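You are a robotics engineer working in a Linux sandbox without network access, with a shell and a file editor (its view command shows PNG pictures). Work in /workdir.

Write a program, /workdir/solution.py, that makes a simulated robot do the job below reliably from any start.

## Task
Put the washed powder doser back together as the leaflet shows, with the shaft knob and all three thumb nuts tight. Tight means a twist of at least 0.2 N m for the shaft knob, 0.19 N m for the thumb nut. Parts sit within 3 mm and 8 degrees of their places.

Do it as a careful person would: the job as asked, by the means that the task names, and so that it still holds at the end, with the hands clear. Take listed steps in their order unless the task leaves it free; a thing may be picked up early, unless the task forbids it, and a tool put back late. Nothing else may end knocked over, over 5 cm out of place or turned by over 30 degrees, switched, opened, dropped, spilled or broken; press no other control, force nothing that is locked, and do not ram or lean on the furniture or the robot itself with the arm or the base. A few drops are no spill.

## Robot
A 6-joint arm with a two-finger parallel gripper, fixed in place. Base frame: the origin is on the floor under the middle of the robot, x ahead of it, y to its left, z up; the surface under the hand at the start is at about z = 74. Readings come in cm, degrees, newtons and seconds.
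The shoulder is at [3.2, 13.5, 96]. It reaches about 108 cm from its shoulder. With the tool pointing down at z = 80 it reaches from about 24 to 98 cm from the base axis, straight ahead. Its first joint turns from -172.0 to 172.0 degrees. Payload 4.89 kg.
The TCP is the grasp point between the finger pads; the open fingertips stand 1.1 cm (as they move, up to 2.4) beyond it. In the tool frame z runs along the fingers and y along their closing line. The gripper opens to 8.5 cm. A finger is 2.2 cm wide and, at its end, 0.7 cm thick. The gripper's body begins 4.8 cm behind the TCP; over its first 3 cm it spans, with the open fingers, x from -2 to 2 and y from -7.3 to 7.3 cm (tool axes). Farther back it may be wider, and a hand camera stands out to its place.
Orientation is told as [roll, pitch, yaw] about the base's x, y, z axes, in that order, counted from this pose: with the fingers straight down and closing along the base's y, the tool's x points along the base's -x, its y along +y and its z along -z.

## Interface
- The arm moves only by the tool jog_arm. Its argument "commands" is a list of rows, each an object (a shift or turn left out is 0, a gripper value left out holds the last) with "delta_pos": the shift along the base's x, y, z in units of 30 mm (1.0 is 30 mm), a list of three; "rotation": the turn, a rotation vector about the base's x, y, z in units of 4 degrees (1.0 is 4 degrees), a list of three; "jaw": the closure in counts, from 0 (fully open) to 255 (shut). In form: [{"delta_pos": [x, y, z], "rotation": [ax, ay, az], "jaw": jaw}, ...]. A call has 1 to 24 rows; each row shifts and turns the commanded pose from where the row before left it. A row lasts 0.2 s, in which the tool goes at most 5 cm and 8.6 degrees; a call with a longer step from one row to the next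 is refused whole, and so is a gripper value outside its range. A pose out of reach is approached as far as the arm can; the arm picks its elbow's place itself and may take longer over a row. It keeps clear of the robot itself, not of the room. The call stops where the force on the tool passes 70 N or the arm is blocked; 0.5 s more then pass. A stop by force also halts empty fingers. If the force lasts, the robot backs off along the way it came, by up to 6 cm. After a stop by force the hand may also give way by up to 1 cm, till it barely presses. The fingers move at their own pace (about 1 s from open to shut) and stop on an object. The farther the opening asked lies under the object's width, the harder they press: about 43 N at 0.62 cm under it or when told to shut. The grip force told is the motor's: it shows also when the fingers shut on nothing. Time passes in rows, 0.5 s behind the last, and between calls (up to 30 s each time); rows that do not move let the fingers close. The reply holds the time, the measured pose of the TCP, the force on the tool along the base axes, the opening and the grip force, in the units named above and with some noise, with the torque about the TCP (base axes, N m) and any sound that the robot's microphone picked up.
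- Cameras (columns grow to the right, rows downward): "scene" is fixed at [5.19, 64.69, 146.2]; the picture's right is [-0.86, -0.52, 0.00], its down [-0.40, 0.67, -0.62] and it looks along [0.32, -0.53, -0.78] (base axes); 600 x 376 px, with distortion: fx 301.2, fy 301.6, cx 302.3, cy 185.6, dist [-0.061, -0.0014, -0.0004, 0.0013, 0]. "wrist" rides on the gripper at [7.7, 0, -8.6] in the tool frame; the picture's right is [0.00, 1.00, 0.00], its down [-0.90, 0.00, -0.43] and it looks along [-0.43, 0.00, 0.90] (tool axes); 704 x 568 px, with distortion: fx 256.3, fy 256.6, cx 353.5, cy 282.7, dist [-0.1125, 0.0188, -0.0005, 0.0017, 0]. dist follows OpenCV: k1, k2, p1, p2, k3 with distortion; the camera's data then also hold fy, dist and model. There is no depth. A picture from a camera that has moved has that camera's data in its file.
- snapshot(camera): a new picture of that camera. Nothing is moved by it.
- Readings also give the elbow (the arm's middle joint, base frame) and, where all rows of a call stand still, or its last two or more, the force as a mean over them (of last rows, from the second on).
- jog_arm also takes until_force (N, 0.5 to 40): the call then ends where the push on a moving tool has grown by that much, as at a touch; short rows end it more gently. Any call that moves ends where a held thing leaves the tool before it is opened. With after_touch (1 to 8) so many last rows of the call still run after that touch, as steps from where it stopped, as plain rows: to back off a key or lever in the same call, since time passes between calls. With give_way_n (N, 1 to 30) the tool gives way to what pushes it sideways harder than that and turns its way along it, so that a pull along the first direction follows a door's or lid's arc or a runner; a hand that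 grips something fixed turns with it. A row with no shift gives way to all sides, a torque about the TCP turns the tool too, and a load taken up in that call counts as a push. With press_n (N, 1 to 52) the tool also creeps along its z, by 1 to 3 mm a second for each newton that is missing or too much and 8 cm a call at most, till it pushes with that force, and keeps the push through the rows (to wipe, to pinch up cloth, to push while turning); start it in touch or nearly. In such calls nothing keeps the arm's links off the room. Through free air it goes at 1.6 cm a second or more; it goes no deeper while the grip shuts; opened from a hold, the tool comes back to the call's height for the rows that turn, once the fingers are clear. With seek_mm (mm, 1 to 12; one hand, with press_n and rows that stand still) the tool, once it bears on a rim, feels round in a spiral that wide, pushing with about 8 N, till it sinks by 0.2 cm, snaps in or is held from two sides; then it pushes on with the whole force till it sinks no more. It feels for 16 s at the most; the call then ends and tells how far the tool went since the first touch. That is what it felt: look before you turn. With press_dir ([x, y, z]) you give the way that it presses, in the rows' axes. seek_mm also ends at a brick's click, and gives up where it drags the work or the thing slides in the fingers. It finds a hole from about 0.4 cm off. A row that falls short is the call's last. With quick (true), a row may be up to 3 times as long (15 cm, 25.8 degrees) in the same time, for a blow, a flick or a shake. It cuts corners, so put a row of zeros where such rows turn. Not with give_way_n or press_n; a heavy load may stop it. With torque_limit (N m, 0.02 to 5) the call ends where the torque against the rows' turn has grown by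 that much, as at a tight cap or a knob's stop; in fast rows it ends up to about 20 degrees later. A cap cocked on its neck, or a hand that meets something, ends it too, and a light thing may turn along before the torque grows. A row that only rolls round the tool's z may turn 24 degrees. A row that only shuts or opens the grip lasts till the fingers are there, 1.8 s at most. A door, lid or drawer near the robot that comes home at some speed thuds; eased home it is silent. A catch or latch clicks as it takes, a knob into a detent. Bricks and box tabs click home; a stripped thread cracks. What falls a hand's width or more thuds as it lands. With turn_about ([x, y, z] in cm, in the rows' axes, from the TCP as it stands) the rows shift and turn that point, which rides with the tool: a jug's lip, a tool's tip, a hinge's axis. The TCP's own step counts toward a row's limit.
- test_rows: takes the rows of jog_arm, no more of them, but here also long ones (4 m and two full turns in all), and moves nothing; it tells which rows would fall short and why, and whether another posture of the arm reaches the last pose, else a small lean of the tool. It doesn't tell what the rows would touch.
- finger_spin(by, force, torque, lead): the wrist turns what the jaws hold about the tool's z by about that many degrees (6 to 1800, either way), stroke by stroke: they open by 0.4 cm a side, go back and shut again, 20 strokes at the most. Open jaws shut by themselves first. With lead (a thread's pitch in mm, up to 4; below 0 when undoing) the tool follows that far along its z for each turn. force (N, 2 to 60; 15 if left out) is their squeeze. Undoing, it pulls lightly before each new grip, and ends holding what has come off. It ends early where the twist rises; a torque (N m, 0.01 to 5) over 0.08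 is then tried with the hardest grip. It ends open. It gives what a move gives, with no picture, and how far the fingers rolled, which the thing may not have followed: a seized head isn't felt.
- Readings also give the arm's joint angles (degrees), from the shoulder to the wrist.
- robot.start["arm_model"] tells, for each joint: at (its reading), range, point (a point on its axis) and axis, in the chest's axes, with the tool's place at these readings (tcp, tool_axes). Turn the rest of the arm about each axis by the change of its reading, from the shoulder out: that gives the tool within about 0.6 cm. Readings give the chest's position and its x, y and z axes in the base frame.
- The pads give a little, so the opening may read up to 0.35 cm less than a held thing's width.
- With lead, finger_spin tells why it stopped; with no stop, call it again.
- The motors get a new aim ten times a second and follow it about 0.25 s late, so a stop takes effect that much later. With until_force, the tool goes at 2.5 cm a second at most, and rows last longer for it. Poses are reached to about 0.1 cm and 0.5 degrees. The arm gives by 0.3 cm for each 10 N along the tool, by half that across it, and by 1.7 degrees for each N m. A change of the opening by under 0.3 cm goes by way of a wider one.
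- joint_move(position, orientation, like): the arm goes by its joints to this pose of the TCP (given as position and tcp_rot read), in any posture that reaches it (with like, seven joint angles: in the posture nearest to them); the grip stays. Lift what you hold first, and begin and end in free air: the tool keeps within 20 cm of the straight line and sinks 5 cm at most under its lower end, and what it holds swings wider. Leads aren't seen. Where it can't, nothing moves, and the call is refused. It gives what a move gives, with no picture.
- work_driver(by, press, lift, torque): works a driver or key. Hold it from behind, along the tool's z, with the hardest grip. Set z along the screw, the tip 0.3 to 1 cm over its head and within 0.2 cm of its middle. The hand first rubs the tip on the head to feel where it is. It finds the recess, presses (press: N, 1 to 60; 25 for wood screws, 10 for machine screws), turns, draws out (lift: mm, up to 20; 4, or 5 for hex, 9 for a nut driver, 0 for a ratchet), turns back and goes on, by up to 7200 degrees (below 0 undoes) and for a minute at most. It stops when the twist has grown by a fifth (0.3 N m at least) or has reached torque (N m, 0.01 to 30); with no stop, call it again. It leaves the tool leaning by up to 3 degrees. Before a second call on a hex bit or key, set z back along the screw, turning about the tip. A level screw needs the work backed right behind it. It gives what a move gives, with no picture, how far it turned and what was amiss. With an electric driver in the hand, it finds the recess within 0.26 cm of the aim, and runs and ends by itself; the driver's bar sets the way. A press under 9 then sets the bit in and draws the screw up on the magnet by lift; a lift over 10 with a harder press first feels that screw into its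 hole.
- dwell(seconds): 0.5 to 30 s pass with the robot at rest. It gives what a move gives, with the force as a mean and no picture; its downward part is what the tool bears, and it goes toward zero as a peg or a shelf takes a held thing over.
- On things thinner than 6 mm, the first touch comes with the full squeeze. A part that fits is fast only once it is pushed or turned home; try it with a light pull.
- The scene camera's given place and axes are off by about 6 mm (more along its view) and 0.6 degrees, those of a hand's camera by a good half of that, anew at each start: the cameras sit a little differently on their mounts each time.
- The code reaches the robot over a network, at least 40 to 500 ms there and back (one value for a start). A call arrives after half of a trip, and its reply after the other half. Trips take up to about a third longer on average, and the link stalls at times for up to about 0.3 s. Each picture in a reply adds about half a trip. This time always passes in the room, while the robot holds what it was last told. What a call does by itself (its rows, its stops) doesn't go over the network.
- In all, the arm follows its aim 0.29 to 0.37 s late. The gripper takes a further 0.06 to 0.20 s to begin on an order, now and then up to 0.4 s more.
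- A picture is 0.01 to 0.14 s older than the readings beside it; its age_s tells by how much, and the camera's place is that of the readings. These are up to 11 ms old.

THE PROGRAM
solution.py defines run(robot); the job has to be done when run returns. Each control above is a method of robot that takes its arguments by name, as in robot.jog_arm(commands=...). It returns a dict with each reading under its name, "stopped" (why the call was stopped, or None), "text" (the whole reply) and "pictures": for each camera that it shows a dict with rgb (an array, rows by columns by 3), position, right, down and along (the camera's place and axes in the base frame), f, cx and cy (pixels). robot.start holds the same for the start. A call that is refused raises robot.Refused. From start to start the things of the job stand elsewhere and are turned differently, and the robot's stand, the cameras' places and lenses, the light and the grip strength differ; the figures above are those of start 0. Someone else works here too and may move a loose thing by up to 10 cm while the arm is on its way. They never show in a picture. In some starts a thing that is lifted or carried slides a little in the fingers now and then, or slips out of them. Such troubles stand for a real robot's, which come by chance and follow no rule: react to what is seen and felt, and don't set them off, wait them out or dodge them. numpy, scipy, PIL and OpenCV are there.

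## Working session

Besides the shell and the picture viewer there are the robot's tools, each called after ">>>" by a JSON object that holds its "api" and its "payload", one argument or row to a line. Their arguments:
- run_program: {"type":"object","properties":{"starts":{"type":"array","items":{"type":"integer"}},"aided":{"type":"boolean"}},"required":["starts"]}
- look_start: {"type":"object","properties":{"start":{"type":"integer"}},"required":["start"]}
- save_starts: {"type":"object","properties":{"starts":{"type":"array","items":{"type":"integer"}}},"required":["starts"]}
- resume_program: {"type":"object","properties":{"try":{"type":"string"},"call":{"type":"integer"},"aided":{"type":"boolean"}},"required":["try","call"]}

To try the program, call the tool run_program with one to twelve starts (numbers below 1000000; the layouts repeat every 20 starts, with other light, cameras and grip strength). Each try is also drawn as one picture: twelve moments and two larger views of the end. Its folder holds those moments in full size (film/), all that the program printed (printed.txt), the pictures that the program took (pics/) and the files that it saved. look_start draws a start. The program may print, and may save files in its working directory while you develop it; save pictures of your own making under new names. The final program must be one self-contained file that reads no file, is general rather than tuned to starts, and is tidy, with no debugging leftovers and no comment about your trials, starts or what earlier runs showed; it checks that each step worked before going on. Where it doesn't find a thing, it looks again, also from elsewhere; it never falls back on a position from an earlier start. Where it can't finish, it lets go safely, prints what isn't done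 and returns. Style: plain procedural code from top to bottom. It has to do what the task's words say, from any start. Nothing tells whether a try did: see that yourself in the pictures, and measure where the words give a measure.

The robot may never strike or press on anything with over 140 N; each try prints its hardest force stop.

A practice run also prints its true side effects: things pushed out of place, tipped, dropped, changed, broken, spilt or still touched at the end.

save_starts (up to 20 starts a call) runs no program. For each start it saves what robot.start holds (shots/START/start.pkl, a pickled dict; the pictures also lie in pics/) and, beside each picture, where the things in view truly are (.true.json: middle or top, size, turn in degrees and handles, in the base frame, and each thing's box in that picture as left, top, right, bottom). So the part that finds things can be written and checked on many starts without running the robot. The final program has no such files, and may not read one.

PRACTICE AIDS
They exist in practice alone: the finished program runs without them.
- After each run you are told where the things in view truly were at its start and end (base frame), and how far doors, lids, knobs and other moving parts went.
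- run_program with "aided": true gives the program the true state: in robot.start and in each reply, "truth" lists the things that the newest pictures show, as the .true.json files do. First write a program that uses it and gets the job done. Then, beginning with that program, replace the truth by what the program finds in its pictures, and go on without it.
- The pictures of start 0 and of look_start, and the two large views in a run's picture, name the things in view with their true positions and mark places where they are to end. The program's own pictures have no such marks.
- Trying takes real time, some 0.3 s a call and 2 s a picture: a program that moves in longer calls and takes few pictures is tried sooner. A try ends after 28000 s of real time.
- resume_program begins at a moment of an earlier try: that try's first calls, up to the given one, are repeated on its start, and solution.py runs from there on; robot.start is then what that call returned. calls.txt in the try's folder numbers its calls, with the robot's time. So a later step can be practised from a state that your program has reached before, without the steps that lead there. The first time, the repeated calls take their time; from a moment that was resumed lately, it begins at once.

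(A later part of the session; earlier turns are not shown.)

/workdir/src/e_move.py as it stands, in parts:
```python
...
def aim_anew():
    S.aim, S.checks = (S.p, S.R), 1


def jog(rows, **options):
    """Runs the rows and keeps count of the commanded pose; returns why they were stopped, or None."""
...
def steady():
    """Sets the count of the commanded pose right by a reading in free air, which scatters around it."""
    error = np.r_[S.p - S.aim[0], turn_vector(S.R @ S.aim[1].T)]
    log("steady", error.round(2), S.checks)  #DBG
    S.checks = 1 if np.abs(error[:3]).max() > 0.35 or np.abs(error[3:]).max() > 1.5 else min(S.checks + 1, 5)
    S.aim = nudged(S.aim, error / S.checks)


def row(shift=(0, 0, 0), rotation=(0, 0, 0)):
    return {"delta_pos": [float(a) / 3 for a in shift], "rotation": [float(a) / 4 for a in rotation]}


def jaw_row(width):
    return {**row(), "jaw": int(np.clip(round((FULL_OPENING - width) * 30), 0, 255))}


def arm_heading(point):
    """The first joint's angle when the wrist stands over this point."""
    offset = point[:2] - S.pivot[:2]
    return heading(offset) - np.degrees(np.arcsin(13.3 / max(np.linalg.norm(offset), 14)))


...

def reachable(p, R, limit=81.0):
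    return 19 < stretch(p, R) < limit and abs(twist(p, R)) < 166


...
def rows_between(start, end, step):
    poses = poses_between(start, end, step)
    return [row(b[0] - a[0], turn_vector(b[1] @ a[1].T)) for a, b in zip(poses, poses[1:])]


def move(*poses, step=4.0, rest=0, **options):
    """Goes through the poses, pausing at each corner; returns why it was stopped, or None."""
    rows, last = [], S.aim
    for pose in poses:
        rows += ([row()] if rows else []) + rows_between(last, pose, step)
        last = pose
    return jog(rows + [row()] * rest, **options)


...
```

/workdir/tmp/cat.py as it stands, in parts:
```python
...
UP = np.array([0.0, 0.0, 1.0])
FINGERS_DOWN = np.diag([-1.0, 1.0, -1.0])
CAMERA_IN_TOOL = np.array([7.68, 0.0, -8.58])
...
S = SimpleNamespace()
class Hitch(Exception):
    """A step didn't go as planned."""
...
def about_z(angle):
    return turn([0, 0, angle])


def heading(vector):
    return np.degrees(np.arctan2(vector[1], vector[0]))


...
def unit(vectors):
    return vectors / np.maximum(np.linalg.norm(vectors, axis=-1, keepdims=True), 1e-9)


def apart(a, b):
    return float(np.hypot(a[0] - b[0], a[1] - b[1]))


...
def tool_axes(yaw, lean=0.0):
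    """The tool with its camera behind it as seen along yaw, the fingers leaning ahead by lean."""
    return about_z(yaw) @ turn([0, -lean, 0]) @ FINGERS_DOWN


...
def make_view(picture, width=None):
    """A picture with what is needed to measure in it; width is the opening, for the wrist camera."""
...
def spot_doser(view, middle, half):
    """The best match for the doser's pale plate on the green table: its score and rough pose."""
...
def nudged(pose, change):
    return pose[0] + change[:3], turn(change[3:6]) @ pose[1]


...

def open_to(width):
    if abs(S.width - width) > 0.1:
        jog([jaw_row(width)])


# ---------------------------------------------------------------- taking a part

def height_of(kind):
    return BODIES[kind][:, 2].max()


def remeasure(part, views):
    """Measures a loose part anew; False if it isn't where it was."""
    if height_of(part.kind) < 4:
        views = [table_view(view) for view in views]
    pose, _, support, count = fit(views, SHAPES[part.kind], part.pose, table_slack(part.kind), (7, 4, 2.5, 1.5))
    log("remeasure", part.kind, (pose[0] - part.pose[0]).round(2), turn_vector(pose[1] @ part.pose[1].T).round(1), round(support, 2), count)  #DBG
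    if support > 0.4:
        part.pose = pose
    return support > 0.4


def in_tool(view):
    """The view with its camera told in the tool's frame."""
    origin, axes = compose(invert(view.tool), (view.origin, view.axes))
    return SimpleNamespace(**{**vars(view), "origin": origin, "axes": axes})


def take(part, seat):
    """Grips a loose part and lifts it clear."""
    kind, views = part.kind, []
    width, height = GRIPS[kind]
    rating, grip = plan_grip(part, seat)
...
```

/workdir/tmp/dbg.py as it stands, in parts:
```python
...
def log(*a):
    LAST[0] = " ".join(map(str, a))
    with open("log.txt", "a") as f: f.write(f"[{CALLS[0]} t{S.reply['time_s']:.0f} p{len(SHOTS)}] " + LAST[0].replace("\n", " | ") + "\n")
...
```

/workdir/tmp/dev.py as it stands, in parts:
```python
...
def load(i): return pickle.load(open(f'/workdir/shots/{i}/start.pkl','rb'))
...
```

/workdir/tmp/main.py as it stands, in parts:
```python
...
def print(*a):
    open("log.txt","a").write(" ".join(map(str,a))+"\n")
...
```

View /workdir/start0/pics/000_scene.png

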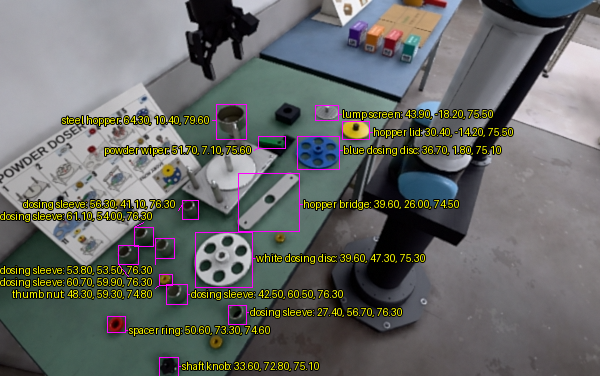

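```bash
cd /workdir; grep -v steady runs/012_start1/log.txt | cut -c1-200 | head -150
```

```text
[29 t51 p14] base [ 59.34 -31.09  74.  ] -44.99 [-0.021 -0.124  0.269  0.127  0.147  0.032] 0.85
[29 t51 p14] missed {}
[29 t51 p14] CHECKPOINT 0
[29 t51 p14] take wiper [ 59.8 -50.   75. ] rating 1.18 grip [0.   0.   2.66] 180 0
[36 t98 p17] remeasure wiper [-0.03  0.11  0.18] [ 4.8  0.2 -0.9] 0.8 330
[38 t100 p18] remeasure wiper [ 0.01  0.   -0.01] [ 1.   0.6 -0.3] 0.84 440
[40 t103 p18] down False [ 0.12 -0.04  0.04] [ 0.  -0.4 -0.3]
[42 t105 p18] shut 2.23 34.1 [ 0.12 -0.05  0.06] [0.5 0.  1.7]
[43 t105 p19] grip [-0.08  0.03  0.08] [-0.1 -0.3  0.2]
[44 t107 p19] lifted 2.23 [0.3 0.1 0.3] [0.01, 0.0, -0.03]
[44 t107 p19] put wiper 0.46 [ 61.43 -23.34  84.3 ]
[46 t111 p20] in hand [-0.07  -0.031  0.09 ] [-0.   -0.86 -0.54] 0.8 70 w 2.23
[48 t116 p20] lowered True [ 0.04 -0.05  0.27] [-1.5  0.6  0.1] [0.05, 0.04, -0.02]
[50 t118 p21] pushed True [ 0.02 -0.06  0.15] [-0.7  0.2  0.3] [0.0, 0.0, 0.01]
[54 t122 p23] seated [ 0.07 -0.01  0.1 ] [0. 0. 0.] 0.84 110
[54 t122 p23] CHECKPOINT 1
[54 t122 p23] take nut [47.8  0.8 74. ] rating 1.2 grip [ 0.   -0.    2.85] -15 0
[57 t126 p24] remeasure nut [0.02 0.01 0.  ] [ 0.  0. -0.] 0.83 29
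[59 t128 p25] remeasure nut [-0.01 -0.01  0.  ] [ 0.  0. -0.] 0.84 58
[61 t131 p25] down False [-0.02 -0.    0.03] [0.  0.8 0.1]
[63 t133 p25] shut 2.46 33.7 [-0.03 -0.    0.02] [ 0.1  0.6 -0.6]
[64 t133 p26] remeasure nut [-0.02 -0.01  0.  ] [ 0.  0. -0.] 1.0 17
[64 t133 p26] grip [-0.05  0.04  0.02] [ 0.2 -0.   0.1]
[65 t135 p26] lifted 2.46 [ 0.3  0.5 -1. ] [-0.01, -0.01, 0.01]
[65 t135 p26] put nut 0.47 [ 63.58 -21.19  85.5 ]
[68 t142 p27] in hand [ 0.046 -0.002 -0.065] [ 0.  -0.5 -0. ] 1.0 16 w 2.46
[70 t145 p27] lowered True [0.02 0.03 1.08] [ 3.3 -1.5 -1.1] [0.01, -0.06, 0.01]
[72 t146 p28] back None [0.03 0.05 1.09] 153 [2.12, -2.09, 0.01] [-0.06, -0.05, -0.03] 2.46 
[73 t151 p28] roll None [0.06 0.04 0.95] -147 [5.15, -1.99, -2.91] [-0.02, -0.05, 0.0] 2.46 
[74 t153 p28] pull stopped in row 4: the force on the tool changed by as much a [0.06 0.04 0.95] -147 [-0.5 -1.2 -0.4] [-0.03, -0.03, -0.04] 2.46 
[78 t166 p28] roll None [-0.02  0.06  0.77] -155 [-0.01, 0.94, -0.66] [0.03, -0.03, -0.02] 2.37 
[82 t179 p28] roll None [0.08 0.04 0.65] -155 [3.08, 1.28, 0.25] [0.03, -0.04, 0.03] 2.46 
[86 t192 p28] roll None [0.04 0.03 0.52] -155 [-0.02, 0.15, -0.8] [0.02, -0.04, -0.01] 2.48 
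[90 t205 p28] roll None [0.04 0.03 0.49] -155 [2.14, -3.26, 0.0] [0.05, 0.0, 0.02] 2.5 
[94 t217 p28] roll None [0.04 0.04 0.36] -156 [1.26, -2.19, 0.12] [0.09, -0.02, 0.0] 2.38 
[98 t230 p28] roll None [0.02 0.05 0.24] -155 [-0.08, 0.73, -0.35] [-0.05, 0.04, -0.01] 2.42 
[102 t239 p28] roll stopped in row 5: the torque grew by the amount asked; the c [ 0.06 -0.03  0.22] 112 [0.  0.1 0.3] [-0.02, 0.0, -0.03] 2.37 
[104 t240 p29] more None [ 0.06 -0.02  0.22] 109 [0.04, 0.03, -0.03] [-0.04, 0.01, 0.03] 2.37 
[105 t242 p29] more None [ 0.06 -0.02  0.22] 106 [-0.26, 0.32, -0.09] [0.03, -0.01, 0.02] 2.37 
[106 t243 p29] more None [ 0.05 -0.02  0.22] 103 [-0.12, 0.01, -0.38] [-0.03, 0.02, 0.03] 2.37 
[107 t245 p29] more None [ 0.05 -0.02  0.22] 100 [-0.05, 0.0, -0.12] [-0.03, -0.01, 0.0] 2.37 
[108 t246 p29] more None [ 0.05 -0.02  0.22] 97 [-0.05, -0.01, -0.2] [0.05, -0.01, 0.35] 2.39 
[109 t248 p29] undo None [ 0.05 -0.04  0.22] 98 [-1.93, 2.38, 0.54] [-0.02, -0.03, -0.14] 2.39 
[110 t249 p29] undo None [ 0.04 -0.05  0.22] 100 [-0.54, -0.27, -0.15] [-0.01, 0.0, -0.25] 2.39 
[111 t251 p29] undo None [ 0.04 -0.05  0.22] 103 [0.18, -0.09, -0.05] [0.02, 0.0, -0.01] 2.39 
[112 t252 p29] undo None [ 0.05 -0.05  0.22] 105 [0.19, -0.15, 0.08] [0.02, 0.0, -0.01] 2.39 
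[113 t254 p29] undo None [ 0.05 -0.05  0.22] 107 [-0.02, 0.08, 0.2] [0.01, 0.0, -0.03] 2.39 
[114 t255 p29] undo None [ 0.05 -0.05  0.22] 109 [0.12, 0.1, 0.12] [-0.01, 0.03, -0.02] 2.39 
[115 t257 p29] undo None [ 0.05 -0.05  0.22] 110 [0.44, 0.13, -0.09] [-0.02, -0.01, 0.03] 2.39 
[116 t258 p29] undo None [ 0.06 -0.05  0.22] 112 [0.61, -0.03, -0.09] [-0.01, 0.01, -0.02] 2.39 
[117 t260 p29] undo None [ 0.06 -0.05  0.22] 114 [-2.41, -1.39, 0.15] [-0.02, -0.01, 0.0] 2.39 
[118 t261 p29] undo None [ 0.06 -0.05  0.23] 117 [-2.74, -1.59, -0.01] [-0.01, -0.05, -0.02] 2.39 
[119 t264 p29] again stopped in row 11: the torque grew by the amount asked; the  [ 0.04 -0.03  0.22] 98 [-0.5 -0.6 -0.8] [-0.02, -0.03, -0.08] 2.39 
[123 t268 p31] seated [0.03 0.01 0.15] [ 0.  0. -0.] 0.93 29
[123 t268 p31] CHECKPOINT 2
[123 t268 p31] take bridge [ 41.6 -13.6  74. ] rating 1.16 grip [0.   1.72 2.63] 0 0
[126 t272 p32] remeasure bridge [ 0.02 -0.01  0.  ] [ 0.   0.  -0.1] 0.99 145
[128 t274 p33] remeasure bridge [0.01 0.   0.  ] [0. 0. 0.] 0.92 272
[130 t277 p33] down False [0.12 0.03 0.06] [-0.1 -0.4 -0.1]
[132 t279 p33] shut 0.97 33.8 [0.11 0.04 0.06] [-0.6  0.4  0.6]
[133 t279 p34] remeasure bridge [0.07 0.02 0.  ] [0. 0. 1.] 0.72 94
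[133 t279 p34] grip [0.06 0.05 0.04] [-0.1  0.2 -0.8]
[134 t281 p34] lifted 0.97 [ 0.8  0.5 -2.4] [0.01, 0.05, -0.01]
[134 t281 p34] put bridge 0.46 [ 62.74 -34.48  85.2 ]
[136 t285 p35] in hand [ 0.036 -0.014  0.014] [ 0.   -0.37  0.05] 0.65 93 w 0.97
[138 t289 p35] lowered True [0.06 0.03 0.  ] [ 1.2  0.  -2.4] [0.03, 0.0, -0.01]
[142 t293 p37] seated [0.02 0.05 0.02] [ 0.    0.   -0.08] 0.61 139
[142 t293 p37] CHECKPOINT 3
[142 t293 p37] take nut [78.3 10.7 74. ] rating 1.2 grip [0.   0.   2.85] 0 0
[145 t298 p38] remeasure nut [ 0.02 -0.    0.  ] [ 0.  0. -0.] 0.76 29
[147 t300 p39] remeasure nut [-0.  0.  0.] [ 0.  0. -0.] 0.83 58
[149 t303 p39] down False [ 0.01  0.05 -0.04] [ 0.6 -0.7 -0.1]
[151 t306 p39] shut 2.48 34.0 [ 0.01  0.04 -0.02] [-0.2  0.6 -0.3]
[152 t306 p40] remeasure nut [-0.06  0.06  0.  ] [ 0.  0. -0.] 1.0 17
[152 t306 p40] grip [ 0.    0.04 -0.03] [-0.1  0.  -0. ]
[153 t307 p40] lifted 2.48 [ 0.3  0.2 -0.3] [0.01, 0.02, -0.02]
[153 t307 p40] put nut 0.41 [ 69.81 -27.41  86.2 ]
[155 t313 p41] in hand [-0.023  0.01   0.014] [ 0.   -0.09  0.  ] 1.0 17 w 2.48
[157 t316 p41] lowered True [ 0.1  -0.01  0.79] [ 0.6 -0.9 -0.4] [-0.01, -0.03, 0.01]
[159 t317 p42] back None [ 0.1  -0.01  0.79] 154 [-0.2, -0.1, 1.76] [0.03, 0.04, -0.02] 2.48 
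[160 t322 p42] roll None [ 0.09 -0.01  0.66] -146 [3.13, 1.46, -0.35] [-0.02, -0.02, 0.03] 2.48 
[161 t324 p42] pull stopped in row 4: the force on the tool changed by as much a [ 0.09 -0.01  0.66] -146 [-0.1  0.1 -0.8] [-0.04, -0.05, -0.02] 2.48 
[165 t336 p42] roll None [0.01 0.01 0.46] -155 [2.55, -2.59, -2.03] [-0.02, -0.02, 0.03] 2.4 
[169 t349 p42] roll None [ 0.05 -0.01  0.38] -155 [0.01, -0.09, -0.53] [0.0, 0.01, -0.05] 2.48 
[173 t362 p42] roll None [0.05 0.01 0.3 ] -155 [4.51, -0.46, 0.18] [-0.02, -0.06, 0.02] 2.47 
[177 t375 p42] roll None [ 0.12 -0.02  0.18] -155 [5.18, -1.93, 0.19] [-0.1, -0.13, 0.05] 2.38 
[181 t388 p42] roll None [0.02 0.01 0.11] -155 [0.29, -0.04, -0.09] [-0.01, 0.04, -0.02] 2.4 
[185 t401 p42] roll stopped in row 22: the torque grew by the amount asked; the  [ 0.04 -0.02  0.07] -131 [ 0.  -0.3 -0.7] [-0.06, -0.04, -0.03] 2.41 
[188 t406 p43] more None [0.02 0.02 0.07] -3 [0.37, 0.22, 2.31] [0.13, -0.13, 0.14] 2.47 
[189 t407 p43] more None [ 0.06 -0.01  0.07] -6 [-0.57, 1.96, 3.27] [0.09, -0.08, 0.1] 2.47 
[190 t409 p43] more None [ 0.06 -0.01  0.06] -9 [0.2, 0.21, 2.7] [-0.02, 0.05, 0.11] 2.47 
[191 t410 p43] more None [0.05 0.01 0.05] -12 [-0.13, 0.02, 0.69] [0.02, 0.01, 0.14] 2.47 
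[192 t412 p43] more None [0.03 0.03 0.05] -15 [1.85, 2.3, -0.12] [0.11, -0.03, -0.01] 2.43 
[193 t413 p43] more None [ 0.07 -0.02  0.05] -18 [-0.39, 2.26, 0.38] [-0.05, 0.02, -0.14] 2.43 
[194 t415 p43] more None [ 0.06 -0.01  0.05] -21 [1.87, 2.65, 0.13] [0.0, 0.02, 0.09] 2.41 
[195 t416 p43] more None [ 0.05 -0.    0.05] -23 [1.98, 2.73, 0.04] [0.13, -0.03, 0.16] 2.41 
[199 t420 p45] seated [-0.02  0.01  0.03] [ 0.  0. -0.] 0.86 29
[199 t420 p45] CHECKPOINT 4
[199 t420 p45] take nut [79.7 -6.6 74. ] rating 1.19 grip [0.   0.   2.85] 0 0
[201 t423 p46] remeasure nut [0.02 0.   0.  ] [ 0.  0. -0.] 0.79 29
[203 t425 p47] remeasure nut [0.01 0.   0.  ] [ 0.  0. -0.] 0.83 58
[205 t428 p47] down False [0.01 0.04 0.03] [-0.8 -0.2 -1. ]
[207 t430 p47] shut 2.48 33.6 [0.01 0.04 0.05] [ 0.3 -1.  -0.4]
[208 t430 p48] remeasure nut [-0.01  0.04  0.  ] [ 0.  0. -0.] 1.0 17
[208 t430 p48] grip [-0.03  0.04  0.03] [ 0.1 -0.1  0.1]
[209 t432 p48] lifted 2.48 [-0.7  0.5 -0.3] [0.05, -0.01, 0.01]
[209 t432 p48] put nut 0.47 [ 55.67 -41.55  86.2 ]
[211 t438 p49] in hand [-0.034  0.029  0.068] [-0.   -0.02  0.  ] 0.94 18 w 2.48
[213 t441 p49] lowered True [ 0.07 -0.    0.76] [0.1 0.  0.3] [-0.01, 0.0, 0.01]
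[215 t442 p50] back None [ 0.07 -0.    0.76] 157 [2.54, 1.69, 2.4] [-0.01, 0.02, 0.02] 2.48 
[216 t447 p50] roll None [0.1  0.01 0.66] -143 [3.18, 0.77, 0.2] [-0.03, -0.01, 0.01] 2.48 
[217 t449 p50] pull stopped in row 3: the force on the tool changed by as much a [0.1  0.01 0.66] -143 [-0.3  0.4 -1. ] [0.0, -0.03, -0.02] 2.48 
[221 t461 p50] roll None [0.1  0.01 0.57] -155 [3.43, 1.32, -0.28] [-0.01, -0.03, 0.06] 2.48 
[225 t473 p50] roll None [ 0.12 -0.    0.4 ] -155 [2.94, 0.68, 0.07] [-0.02, -0.04, 0.02] 2.5 
[229 t485 p50] roll None [0.09 0.01 0.32] -155 [1.04, 0.56, 0.26] [-0.01, -0.03, 0.0] 2.39 
[233 t497 p50] roll None [0.1  0.03 0.22] -155 [2.92, 1.32, -0.02] [-0.01, 0.0, 0.02] 2.42 
[237 t510 p50] roll None [ 0.1  -0.    0.06] -155 [1.02, -0.07, -0.54] [0.02, 0.0, 0.0] 2.48 
[241 t523 p50] roll stopped in row 23: the torque grew by the amount asked; the  [0.03 0.04 0.02] -152 [0.43, 1.97, 0.28] [-0.02, 0.13, -0.11] 2.32 
[244 t528 p51] more None [0.01 0.11 0.04] -3 [-0.62, 2.44, 0.49] [0.02, 0.05, 0.01] 2.41 
[245 t530 p51] more None [0.03 0.1  0.04] -6 [0.17, -0.04, -0.02] [0.0, 0.04, 0.04] 2.4 
[246 t531 p51] more None [0.03 0.1  0.04] -9 [-0.31, 0.18, 0.09] [0.12, -0.09, 0.08] 2.4 
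[247 t532 p51] more None [0.06 0.12 0.03] -12 [-0.18, 0.27, 0.3] [-0.1, 0.08, 0.06] 2.34 
[248 t534 p51] more None [0.06 0.12 0.03] -15 [0.12, 0.13, -0.23] [0.06, -0.1, 0.13] 2.34 
[249 t536 p51] more None [0.06 0.12 0.03] -18 [0.07, 0.15, 0.02] [-0.05, 0.06, 0.15] 2.41 
[250 t537 p51] more None [0.07 0.13 0.03] -21 [-0.01, -0.37, 0.16] [-0.05, -0.04, 0.18] 2.41 
[251 t538 p51] more None [0.07 0.13 0.02] -23 [2.58, 1.11, 0.03] [0.02, -0.18, 0.22] 2.41 
[252 t540 p51] more None [0.06 0.15 0.02] -26 [2.5, 1.15, 0.12] [-0.03, -0.13, 0.26] 2.41 
[253 t541 p51] more None [0.08 0.16 0.02] -30 [0.65, -0.32, -0.08] [0.06, 0.06, 0.24] 2.48 
[254 t543 p51] more None [0.07 0.17 0.02] -32 [2.67, 1.2, -0.13] [-0.05, -0.19, 0.27] 2.47 
[255 t544 p51] more None [0.09 0.17 0.01] -35 [3.1, 0.98, -0.24] [-0.03, -0.14, 0.25] 2.47 
[256 t546 p51] more None [0.1  0.14 0.01] -39 [2.76, 1.22, 0.17] [0.01, -0.24, 0.17] 2.47 
[257 t547 p51] more None [0.09 0.13 0.01] -42 [3.0, 0.56, -0.23] [0.04, -0.09, 0.16] 2.47 
[258 t549 p51] more None [0.1  0.11 0.01] -45 [3.28, 0.7, -0.06] [-0.04, -0.12, 0.15] 2.47 
[259 t550 p51] more None [0.1  0.09 0.01] -48 [3.24, 0.1, -0.01] [-0.02, -0.11, 0.11] 2.47 
[260 t552 p51] more None [0.09 0.02 0.  ] -51 [2.69, 1.01, 0.14] [0.01, -0.07, 0.1] 2.47 
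[261 t553 p51] more None [ 0.08 -0.03 -0.02] -54 [2.94, 0.67, -0.26] [-0.01, 0.04, -0.02] 2.42 
[262 t555 p51] more None [ 0.08  0.04 -0.01] -57 [3.31, 0.53, -0.04] [0.02, -0.21, -0.06] 2.41 
[263 t556 p51] more None [ 0.08  0.02 -0.01] -60 [0.6, 0.08, 0.13] [-0.06, -0.12, 0.08] 2.37 
[264 t558 p51] more None [ 0.09  0.06 -0.01] -62 [3.39, -1.9, 0.08] [-0.14, -0.16, 0.19] 2.39 
[265 t559 p51] more None [ 0.11  0.09 -0.02] -65 [2.9, 0.9, 0.14] [-0.13, -0.19, 0.31] 2.44 
[269 t563 p53] seated [-0.   -0.01 -0.  ] [ 0.  0. -0.] 0.93 29
[269 t563 p53] CHECKPOINT 5
[269 t563 p53] take hopper [ 33.6 -54.4  74.6] rating 1.25 grip [ 4.23  1.13 11.22] -75 0
[272 t567 p54] remeasure hopper [-0.    0.   -0.02] [0. 0. 0.] 1.0 129
[274 t569 p55] remeasure hopper [-0.01  0.01  0.03] [0. 0. 0.] 0.98 219
[276 t573 p55] down False [0.01 0.02 0.07] [ 0.3 -0.5 -1.2]
[278 t575 p55] shut 0.37 30.4 [0.02 0.02 0.08] [ 0.4 -0.7  0.9]
[279 t575 p56] remeasure hopper [-0.03  0.12  0.03] [0. 0. 0.] 1.0 61
[279 t575 p56] grip [ 0.05 -0.08  0.06] [0.  0.1 0.3]
[280 t577 p56] lifted 0.37 [ 0.8 -1.  -1.8] [0.03, -0.1, 0.02]
```

View /workdir/runs/012_start1/film.png

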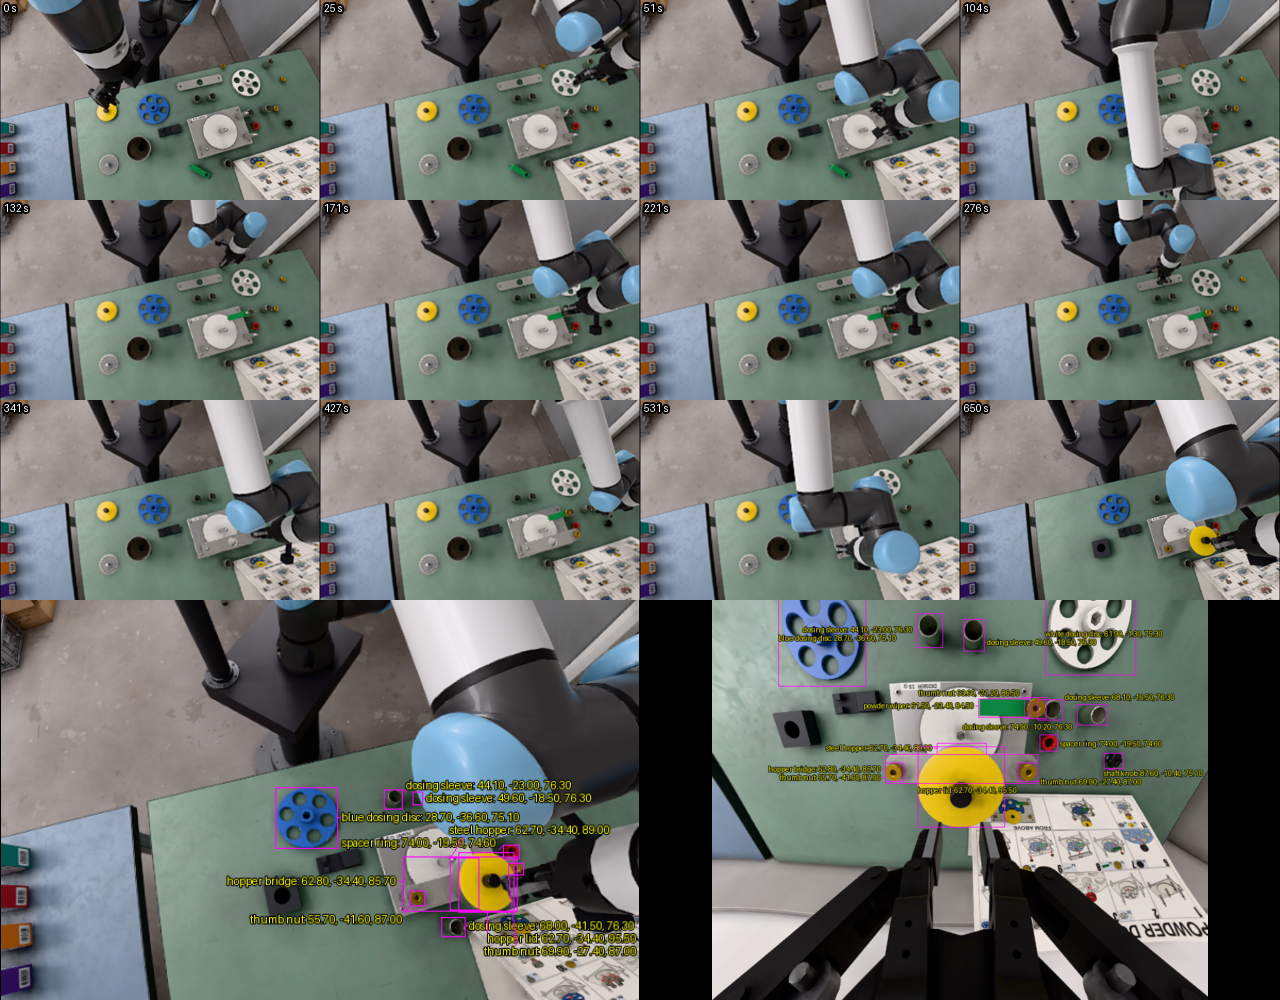

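```bash
cd /workdir; tail -12 runs/010_start4/log.txt | cut -c1-220; ls runs/010_start4/film runs/012_start7/film; python3 - <<'P'
import json
for t in json.load(open('shots/8/pics/000_scene.true.json'))['things']:
    if 'wiper' in t['name'] or 'knob' in t['name'] or 'hopper' in t['name']: print(t)
P
cat runs/012_start7/log.txt | grep -v steady | head -20 | cut -c1-200
```

```text
[130 t237 p46] steady [ 0.22  0.15  0.04 -0.    0.    0.  ] 5
[132 t238 p47] remeasure sleeve [-0.02 -0.05  0.  ] [ 0.  0. -0.] 0.98 64
[133 t240 p47] steady [-0.17 -0.27  0.11  0.   -0.    0.  ] 5
[134 t240 p48] remeasure sleeve [-0.01  0.01  0.  ] [ 0.  0. -0.] 0.98 128
[135 t242 p48] steady [-0.15 -0.07 -0.02  0.   -0.    0.  ] 5
[136 t243 p48] down False [-0.11  0.03  0.08] [-0.6 -0.3 -0.2]
[138 t246 p48] shut 3.12 31.9 [-0.11  0.03  0.09] [ 0.5 -0.6  0.1]
[139 t246 p49] remeasure sleeve [0.01 0.01 0.  ] [ 0.  0. -0.] 0.69 40
[139 t246 p49] grip [-0.06  0.    0.06] [ 0.1 -0.   0. ]
[140 t248 p49] lifted 3.12 [-0.6  0.2 -0.8] [-0.02, 0.01, 0.01]
[140 t248 p49] put sleeve 0.49 [49.24 14.99 78.6 ]
[141 t250 p49] EXC Traceback (most recent call last): |   File "solution.py", line 1184, in run |     try: _run(Spy(robot)) |          ~~~~^^^^^^^^^^^^ |   File "solution.py", line 1146, in run |     put(seat) |     ~~~^
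runs/010_start4/film:
00_0s.png
01_14s.png
02_30s.png
03_44s.png
04_83s.png
05_105s.png
06_124s.png
07_150s.png
08_168s.png
09_186s.png
10_226s.png
11_250s.png

runs/012_start7/film:
00_0s.png
01_6s.png
02_22s.png
03_30s.png
04_37s.png
05_45s.png
06_63s.png
07_99s.png
08_109s.png
09_116s.png
10_132s.png
11_132s.png
{'name': 'powder wiper', 'centre': [33.6, -45.0, 75.4], 'size': [8.7, 2.2, 2.4], 'yaw': -62.0, 'tilt': 88, 'foot_top_z': [74.0, 76.9], 'box': [415, 175, 432, 195]}
{'name': 'hopper bridge', 'centre': [35.0, -24.0, 74.5], 'size': [23.2, 4.4, 1.0], 'yaw': -20.0, 'tilt': 0, 'foot_top_z': [74.0, 75.0], 'box': [374, 204, 447, 250]}
{'name': 'steel hopper', 'centre': [46.8, -61.9, 79.6], 'size': [9.2, 9.2, 11.3], 'yaw': -50.0, 'tilt': 0, 'foot_top_z': [74.0, 85.3], 'box': [386, 124, 411, 156]}
{'name': 'hopper lid', 'centre': [8.9, -43.2, 75.5], 'size': [9.4, 9.4, 3.1], 'yaw': -56.0, 'tilt': 0, 'foot_top_z': [74.0, 77.1], 'box': [483, 199, 513, 219]}
{'name': 'shaft knob', 'centre': [67.8, 18.8, 75.1], 'size': [3.4, 3.2, 2.2], 'yaw': 172.0, 'tilt': 0, 'foot_top_z': [74.0, 76.2], 'box': [236, 297, 251, 312]}
[29 t63 p14] base [ 52.28 -31.18  74.  ] -45.0 [-0.062 -0.254  0.079  0.184  0.23  -0.193] 0.83
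[29 t63 p14] missed {}
[29 t63 p14] CHECKPOINT 0
[29 t63 p14] take wiper [ 45.5 -49.5  75. ] rating 1.14 grip [-1.    0.    2.66] 180 0
[37 t116 p17] remeasure wiper [-0.02  0.03  0.21] [ 2.5 -2.1  0.4] 0.75 330
[39 t118 p18] remeasure wiper [-0.   -0.   -0.02] [-0.6  1.  -0.2] 0.74 440
[41 t123 p18] down False [-0.11  0.12 -0.01] [ 0.3 -0.2  0. ]
[43 t126 p18] shut 2.19 42.9 [-0.11  0.12  0.01] [ 0.4  0.4 -0.2]
[44 t126 p19] grip [-0.05  0.15  0.03] [ 0.2 -0.1  0.2]
[45 t129 p19] lifted 2.19 [-0.1 -0.4 -0.2] [-0.01, -0.02, 0.01]
[45 t129 p19] put wiper 0.38 [ 54.37 -23.43  84.3 ]
[46 t131 p19] EXC Traceback (most recent call last): |   File "solution.py", line 1230, in run |     try: _run(Spy(robot)) |          ~~~~^^^^^^^^^^^^ |   File "solution.py", line 1192, in run |     p
```

View /workdir/runs/010_start4/film.png

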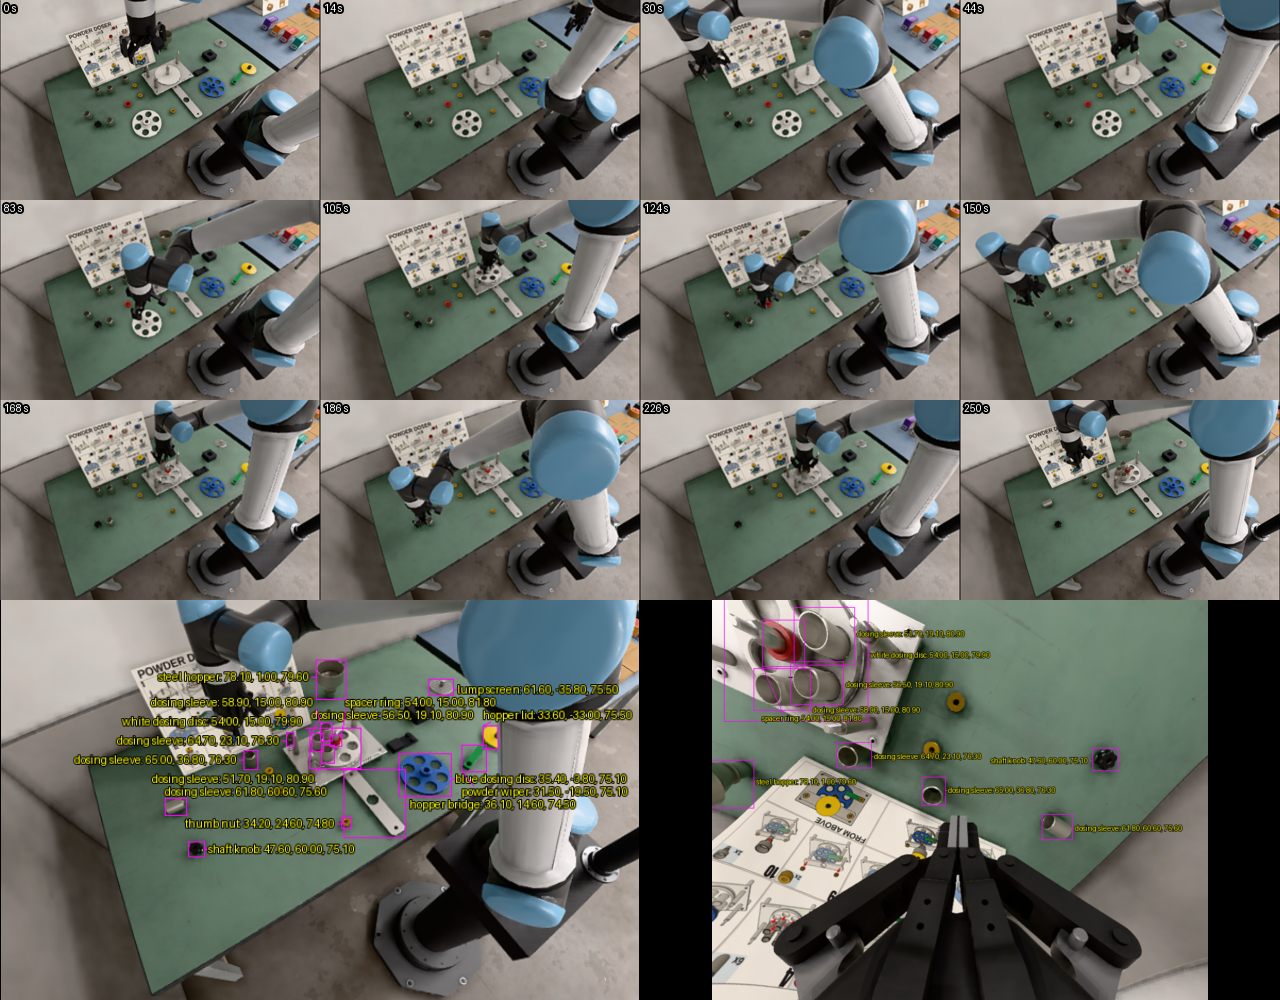

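```bash
cd /workdir; mkdir -p old; cp -r src old/src_1; python3 - <<'P'
import re
s=open('src/e_move.py').read()
s=s.replace('''    S.aim, S.checks = (S.p, S.R), 1
''','''    S.aim, S.checks = (S.p, S.R), np.ones(6)
''')
s=s.replace('''    log("steady", error.round(2), S.checks)  #DBG
    S.checks = 1 if np.abs(error[:3]).max() > 0.35 or np.abs(error[3:]).max() > 1.5 else min(S.checks + 1, 5)
    S.aim = nudged(S.aim, error / S.checks)
''','''    log("steady", error.round(2), S.checks[:3])  #DBG
    if np.abs(error[:3]).max() > 1 or np.abs(error[3:]).max() > 3:
        aim_anew()
    else:
        S.checks = np.minimum(S.checks + 1, 8)
        S.aim = nudged(S.aim, np.clip(error, -0.25, 0.25) / S.checks)
''')
a=s.index('def arm_heading'); b=s.index('def reachable')
s=s[:a]+'''def open_to(width):
    if abs(S.width - width) > 0.1:
        jog([jaw_row(width)])


def wrist_joints(p, R):
    """Where the three joints of the wrist are in this pose, from the hand to the forearm."""
    wrist = p - 24.2 * R[:, 2]
    offset = wrist - S.pivot
    across = about_z(heading(offset) - np.degrees(np.arcsin(13.3 / max(np.hypot(*offset[:2]), 14))))[:, 1]
    middle = wrist - 10 * unit(np.cross(R[:, 2], across))
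    return np.array([wrist, middle, middle - 13.3 * across])


def yaw_of(R):
    """The tool's yaw, its lean left aside."""
    M = R @ FINGERS_DOWN
    return np.degrees(np.arctan2(M[1, 0] - M[0, 1], M[0, 0] + M[1, 1]))


def twist(p, R):
    """How far the last joint is from its middle in this pose."""
    joints = wrist_joints(p, R)
    return heading((joints[1] - joints[0]) @ R)


def stretch(p, R):
    """The distance from shoulder to wrist in this pose; the straight arm spans 81.7."""
    return float(np.linalg.norm(wrist_joints(p, R)[2] - S.pivot))


'''+s[b:]
s=s.replace('''def reachable(p, R, limit=81.0):
    return 19 < stretch(p, R) < limit and abs(twist(p, R)) < 166
''','''def reachable(p, R):
    return 24 < stretch(p, R) < 81 and abs(twist(p, R)) < 166


def pulled_in(pose):
    """The pose, drawn toward the robot till it is in reach."""
    p, R = pose
    while stretch(p, R) > 81 and apart(p, S.pivot) > 40:
        p = p + 0.3 * unit((S.pivot - p) * [1, 1, 0])
    return p, R


def above(pose, height):
    return pose[0] + height * UP, pose[1]


def backed(tool, distance):
    return tool[0] - distance * tool[1][:, 2], tool[1]
''')
a=s.index('def move('); 
s=s[:a]+'''def move(*poses, step=4.0, rest=0):
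    """Goes through the poses, pausing at each corner."""
    rows, last = [], S.aim
    for pose in poses:
        rows += ([row()] if rows else []) + rows_between(last, pose, step)
        last = pose
    stopped = jog(rows + [row()] * rest)
    if stopped:
        raise Hitch(f"the arm was {stopped}")


def advance(way, length, force, pace=0.5):
    """Goes this way by length, or till it meets this force; tells whether it did."""
    count, (p, R), checks = max(1, int(np.ceil(length / pace))), S.aim, S.checks
    stopped = jog([row(way * length / count)] * count, until_force=force)
    if stopped:
        S.aim, S.checks = (p + way * ((S.p - p) @ way), R), np.where(np.abs(np.r_[way, 0, 0, 0]) > 0.3, 1, checks)
    return bool(stopped)


def look():
    return make_view(S.robot.snapshot(camera="wrist")["pictures"]["wrist"], S.width)


def camera_at(point, yaw, lean=0.0):
    """The tool pose that puts the camera at this point."""
    R = tool_axes(yaw, lean)
    return np.array(point, float) - R @ CAMERA_IN_TOOL, R


'''
open('src/e_move.py','w').write(s)
P
cat > tmp/t16.py <<'P'
exec(open('/workdir/tmp/dev.py').read())
import re
st=load(1); S.pivot=np.add(st['arm_model']['point'][0],st['chest position'])
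for l in open('runs/012_start1/trace.txt').readlines()[::14]:
    m=re.search(r'position: (\[.*?\]).*?tcp_rot: (\[.*?\]).*?joint angles: (\[.*?\])',l)
    if m:
        p,r,j=map(eval,m.groups()); R=Rotation.from_euler('xyz',r,degrees=True).as_matrix()@FINGERS_DOWN
        print(round(twist(np.array(p),R),1),j[-1],r)
for i in range(20):
    st=load(i); S.calibrated=False
    w=st['width']; print(i,[round(spot_doser(make_view(st['pictures'][c],w if c=='wrist' else None),(55,-10),62)[0],2) for c in ('scene','wrist')],end='; ')
P
OMP_NUM_THREADS=1 python3 tmp/t16.py; grep -h "left the tool" runs/*/trace.txt | cut -c1-900; grep -h "seek" runs/*/log.txt | cut -c1-700
```

```text
81.2 -81.4 [0.0, 0.0, 0.0]
159.7 -159.8 [0.0, 0.0, 127.0]
160.0 -160.1 [0.1, 0.0, 127.3]
106.7 -106.8 [0.0, 0.0, 73.9]
85.0 -85.2 [-0.1, 0.1, 44.0]
87.0 -87.1 [-0.1, 0.1, 44.4]
-155.0 154.9 [0.0, 0.3, 170.7]
160.1 -160.1 [0.1, 0.0, 125.7]
-155.0 154.9 [-0.1, 0.0, 153.3]
160.1 -160.2 [0.2, -0.1, 108.3]
-29.7 29.5 [-0.4, 0.6, -81.3]
-5.7 5.6 [-0.1, 0.1, -44.6]
-4.7 4.6 [0.0, 0.2, -89.9]
-4.9 4.8 [-0.2, 0.0, -104.8]
0 [0.69, 0.87]; 1 [0.93, 0.67]; 2 [0.36, 0.37]; 3 [0.59, 0.82]; 4 [0.82, 0.76]; 5 [0.66, 0.63]; 6 [0.49, 0.67]; 7 [0.62, 0.65]; 8 [0.64, 0.83]; 9 [0.78, 0.69]; 10 [0.73, 0.76]; 11 [0.85, 0.67]; 12 [0.82, 0.73]; 13 [0.72, 0.86]; 14 [0.69, 0.55]; 15 [0.63, 0.32]; 16 [0.77, 0.6]; 17 [0.86, 0.53]; 18 [0.79, 0.48]; 19 [0.92, 0.72]; 141 jog_arm 18 {} time_s: 249.8 | position: [59.65, 38.88, 94.24] | tcp_rot: [0.1, -0.3, 26.1] | ft_force: [0.4, -0.8, 0.9] | wrist_torque: [0.14, -0.04, 0.0] | width: 0.01 | finger_force: 19.7 | joint angles: [24.3, 26.5, 0.0, 87.1, 113.8, 89.9, -1.8] | elbow: [22.77, 8.37, 134.21] | joints allow a turn about the tool's z of: [170.0, -170.0] | chest position: [-0.03,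 -0.13, 96.01] | chest axes: [[1.0, -0.0005, 0.0003], [0.0005, 1.0, 0.0011], [-0.0003, -0.0011, 1.0]] | heard: thud | stopped in row 8: the held thing left the tool; the commanded pose is now the measured one
46 jog_arm 24 {} time_s: 131.4 | position: [45.87, -47.04, 92.56] | tcp_rot: [0.1, 12.6, -104.9] | ft_force: [-0.1, 0.9, 0.7] | wrist_torque: [-0.01, 0.03, 0.0] | width: 0.03 | finger_force: 34.2 | joint angles: [-65.5, 25.1, 0.0, 89.9, 105.3, 82.0, 38.7] | elbow: [14.29, -16.21, 134.67] | joints allow a turn about the tool's z of: [130.0, -210.0] | chest position: [0.0, 0.04, 96.0] | chest axes: [[1.0, 0.0003, -0.0001], [-0.0003, 1.0, -0.0003], [0.0001, 0.0003, 1.0]] | heard: thud | stopped in row 9: the held thing left the tool; the commanded pose is now the measured one
[108 t235 p30] seek [-0.13 -0.08  0.02] [ 2.2 -2.   8.1] time_s: 234.7 | position: [62.67, -27.61, 84.11] | tcp_rot: [0.2, -0.5, -46.7] | ft_force: [2.2, -2.0, 8.1] | mean force: [-1.1, 1.17, 7.12] | wrist_torque: [-0.04, 0.01, 0.03] | width: 3.18 | finger_force: 38.6 | joint angles: [-38.3, 29.6, 0.0, 99.5, 129.6, 89.8, 8.4] | elbow: [22.65, -12.54, 133.05] | joints allow a turn about the tool's z of: [160.0, -180.0] | the tool went since the first touch: [-0.17, -0.12, -0.08] | chest position: [-0.02, 0.0, 96.0] | chest axes: [[1.0, 0.0, 0.0001], [0.0, 1.0, 0.0], [-0.0001, 0.0, 1.0]]
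[244 t630 p82] seek [-0.5  -0.16  0.41] [-0.8 -0.7  1.1] time_s: 629.6 | position: [61.5, -15.98, 86.84] | tcp_rot: [-3.0, -3.2, 43.1] | ft_force: [-0.8, -0.7, 1.1] | mean force: [-3.51, -1.28, 6.6] | wrist_torque: [-0.04, 0.05, -0.03] | width: 2.23 | finger_force: 38.4 | joint angles: [-30.4, 20.2, 0.0, 110.5, 134.4, 87.8, -73.4] | elbow: [18.91, -6.63, 136.04] | joints allow a turn about the tool's z of: [240.0, -100.0] | the tool went since the first touch: [-0.27, -0.12,
[53 t148 p21] seek [-0.24  0.16  0.2 ] [-0.1 -0.4  1.6] time_s: 148.5 | position: [61.25, -16.2, 87.12] | tcp_rot: [-1.4, -2.5, 41.2] | ft_force: [-0.1, -0.4, 1.6] | mean force: [-1.13, 0.6, 7.73] | wrist_torque: [-0.03, 0.03, 0.07] | width: 2.19 | finger_force: 38.7 | joint angles: [-30.6, 20.2, 0.0, 109.3, 131.6, 88.1, -71.8] | elbow: [18.83, -6.79, 136.1] | joints allow a turn about the tool's z of: [240.0, -100.0] | the tool went since the first touch: [-0.29, 0.17, -0.
[292 t613 p58] seek [ 0.16 -0.3   0.06] [0.5 0.8 0.9] time_s: 613.3 | position: [58.98, 10.28, 94.58] | tcp_rot: [1.5, 1.0, 0.7] | ft_force: [0.5, 0.8, 0.9] | mean force: [-0.29, -0.6, 4.7] | wrist_torque: [0.07, 0.04, 0.0] | width: 0.44 | finger_force: 29.0 | joint angles: [-4.1, 11.0, 0.0, 107.5, 117.4, 88.6, -4.8] | elbow: [14.21, 0.25, 137.62] | joints allow a turn about the tool's z of: [180.0, -170.0] | the tool went since the first touch: [0.08, 0.17, -2.85] | chest 
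```

```bash
cd /workdir; cat runs/01*/trace.txt | grep -o "stopped in row.*" | sed 's/row [0-9]*/row N/' | sort | uniq -c; grep -h -A4 "lowered True" runs/010_start0/log.txt | cut -c1-150 | head -50
```

```text
      3 stopped in row N: it sank and bears again, or is held from two sides; the commanded pose is now the measured one
    101 stopped in row N: the force on the tool changed by as much as was asked; the commanded pose now lies on the row's line, as far along as the tool got
      2 stopped in row N: the held thing left the tool; the commanded pose is now the measured one
     19 stopped in row N: the torque grew by the amount asked; the commanded pose is now the measured one
[45 t107 p18] lowered True [ 0.01 -0.02  0.04] [-2.5  0.7  1. ] [-0.01, -0.08, -0.02]
[48 t111 p19] steady [ 0.12 -0.03 -0.05 -0.02 -0.1   0.03] 5
[49 t111 p20] seated [ 0.03 -0.01  0.01] [0.   0.   0.21] 0.83 266
[49 t111 p20] stack [ 0.03 -0.01  4.6 ] 0.22 0.82 192
[49 t111 p20] CHECKPOINT 1
--
[64 t142 p24] lowered True [ 0.01 -0.03 -0.01] [ 0.4 -0.6 -0.2] [0.03, 0.02, 0.01]
[67 t146 p25] steady [ 0.17 -0.05 -0.14  0.1  -0.12  0.09] 5
[68 t146 p26] seated [ 0.09  0.01 -0.12] [0. 0. 0.] 0.44 59
[68 t146 p26] stack [ 0.03 -0.01  4.6 ] 0.1 0.78 197
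[68 t146 p26] CHECKPOINT 2
--
[83 t170 p30] lowered True [-0.06 -0.01  0.02] [-0.8  0.6 -0.7] [0.04, -0.06, 0.0]
[86 t174 p31] steady [ 0.09 -0.02  0.01  0.14  0.07  0.09] 5
[87 t174 p32] seated [-0.04  0.01  0.03] [ 0.  0. -0.] 0.7 64
[87 t174 p32] stack [-0.   0.   4.6] 0.41 0.73 234
[87 t174 p32] CHECKPOINT 3
--
[102 t198 p36] lowered True [-0.02  0.02  0.03] [-0.4  0.  -0.6] [-0.07, -0.03, -0.02]
[105 t202 p37] steady [ 0.06  0.04 -0.01 -0.03 -0.04 -0.08] 5
[106 t202 p38] seated [-0.09  0.07 -0.06] [0. 0. 0.] 0.73 64
[106 t202 p38] stack [-0.02  0.    4.6 ] 1.06 0.66 264
[106 t202 p38] CHECKPOINT 4
--
[121 t226 p42] lowered True [0.06 0.11 0.04] [-0.8  0.7 -0.1] [0.04, -0.01, -0.02]
[124 t229 p43] steady [ 0.08  0.07 -0.01 -0.24  0.08  0.08] 5
[125 t229 p44] seated [ 0.1   0.05 -0.  ] [0. 0. 0.] 0.78 64
[125 t229 p44] stack [0.02 0.   4.6 ] 0.4 0.84 224
[125 t229 p44] CHECKPOINT 5
--
[140 t253 p48] lowered True [-0.08  0.02  0.03] [0.3 0.6 1.4] [0.0, -0.02, -0.03]
[143 t256 p49] steady [-0.02 -0.09 -0.12 -0.05  0.19 -0.09] 5
[144 t256 p50] seated [-0.03  0.04 -0.04] [0. 0. 0.] 0.81 64
[144 t256 p50] stack [-0.    0.02  4.6 ] 0.5 0.74 216
[144 t256 p50] CHECKPOINT 6
--
[159 t280 p54] lowered True [-0.03 -0.02  0.02] [0.6 0.1 0.8] [0.01, 0.0, 0.0]
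[162 t284 p55] steady [-0.08  0.08  0.05 -0.3  -0.16 -0.1 ] 5
[163 t284 p56] seated [-0.05  0.01 -0.02] [ 0.  0. -0.] 0.58 64
[163 t284 p56] stack [-0.   0.   4.6] 0.24 0.7 223
[163 t284 p56] CHECKPOINT 7
--
[179 t310 p60] lowered True [-0.01  0.05  0.  ] [0.  0.  0.5] [0.01, 0.05, 0.0]
[182 t314 p61] steady [ 0.03  0.09  0.02 -0.12  0.03  0.12] 5
[183 t314 p62] seated [ 0.02 -0.06 -0.  ] [0. 0. 0.] 0.54 64
[183 t314 p62] stack [-0.04 -0.02  4.6 ] 0.28 0.47 383
[183 t314 p62] CHECKPOINT 8
--
[198 t338 p66] lowered True [0.04 0.11 1.65] [ 0.  -1.9 -0.5] [-0.12, 0.01, -0.03]
[200 t342 p67] pushed True [0.02 0.01 0.04] [-1.4 -5.2  2. ] [-0.07, 0.02, 0.03]
```

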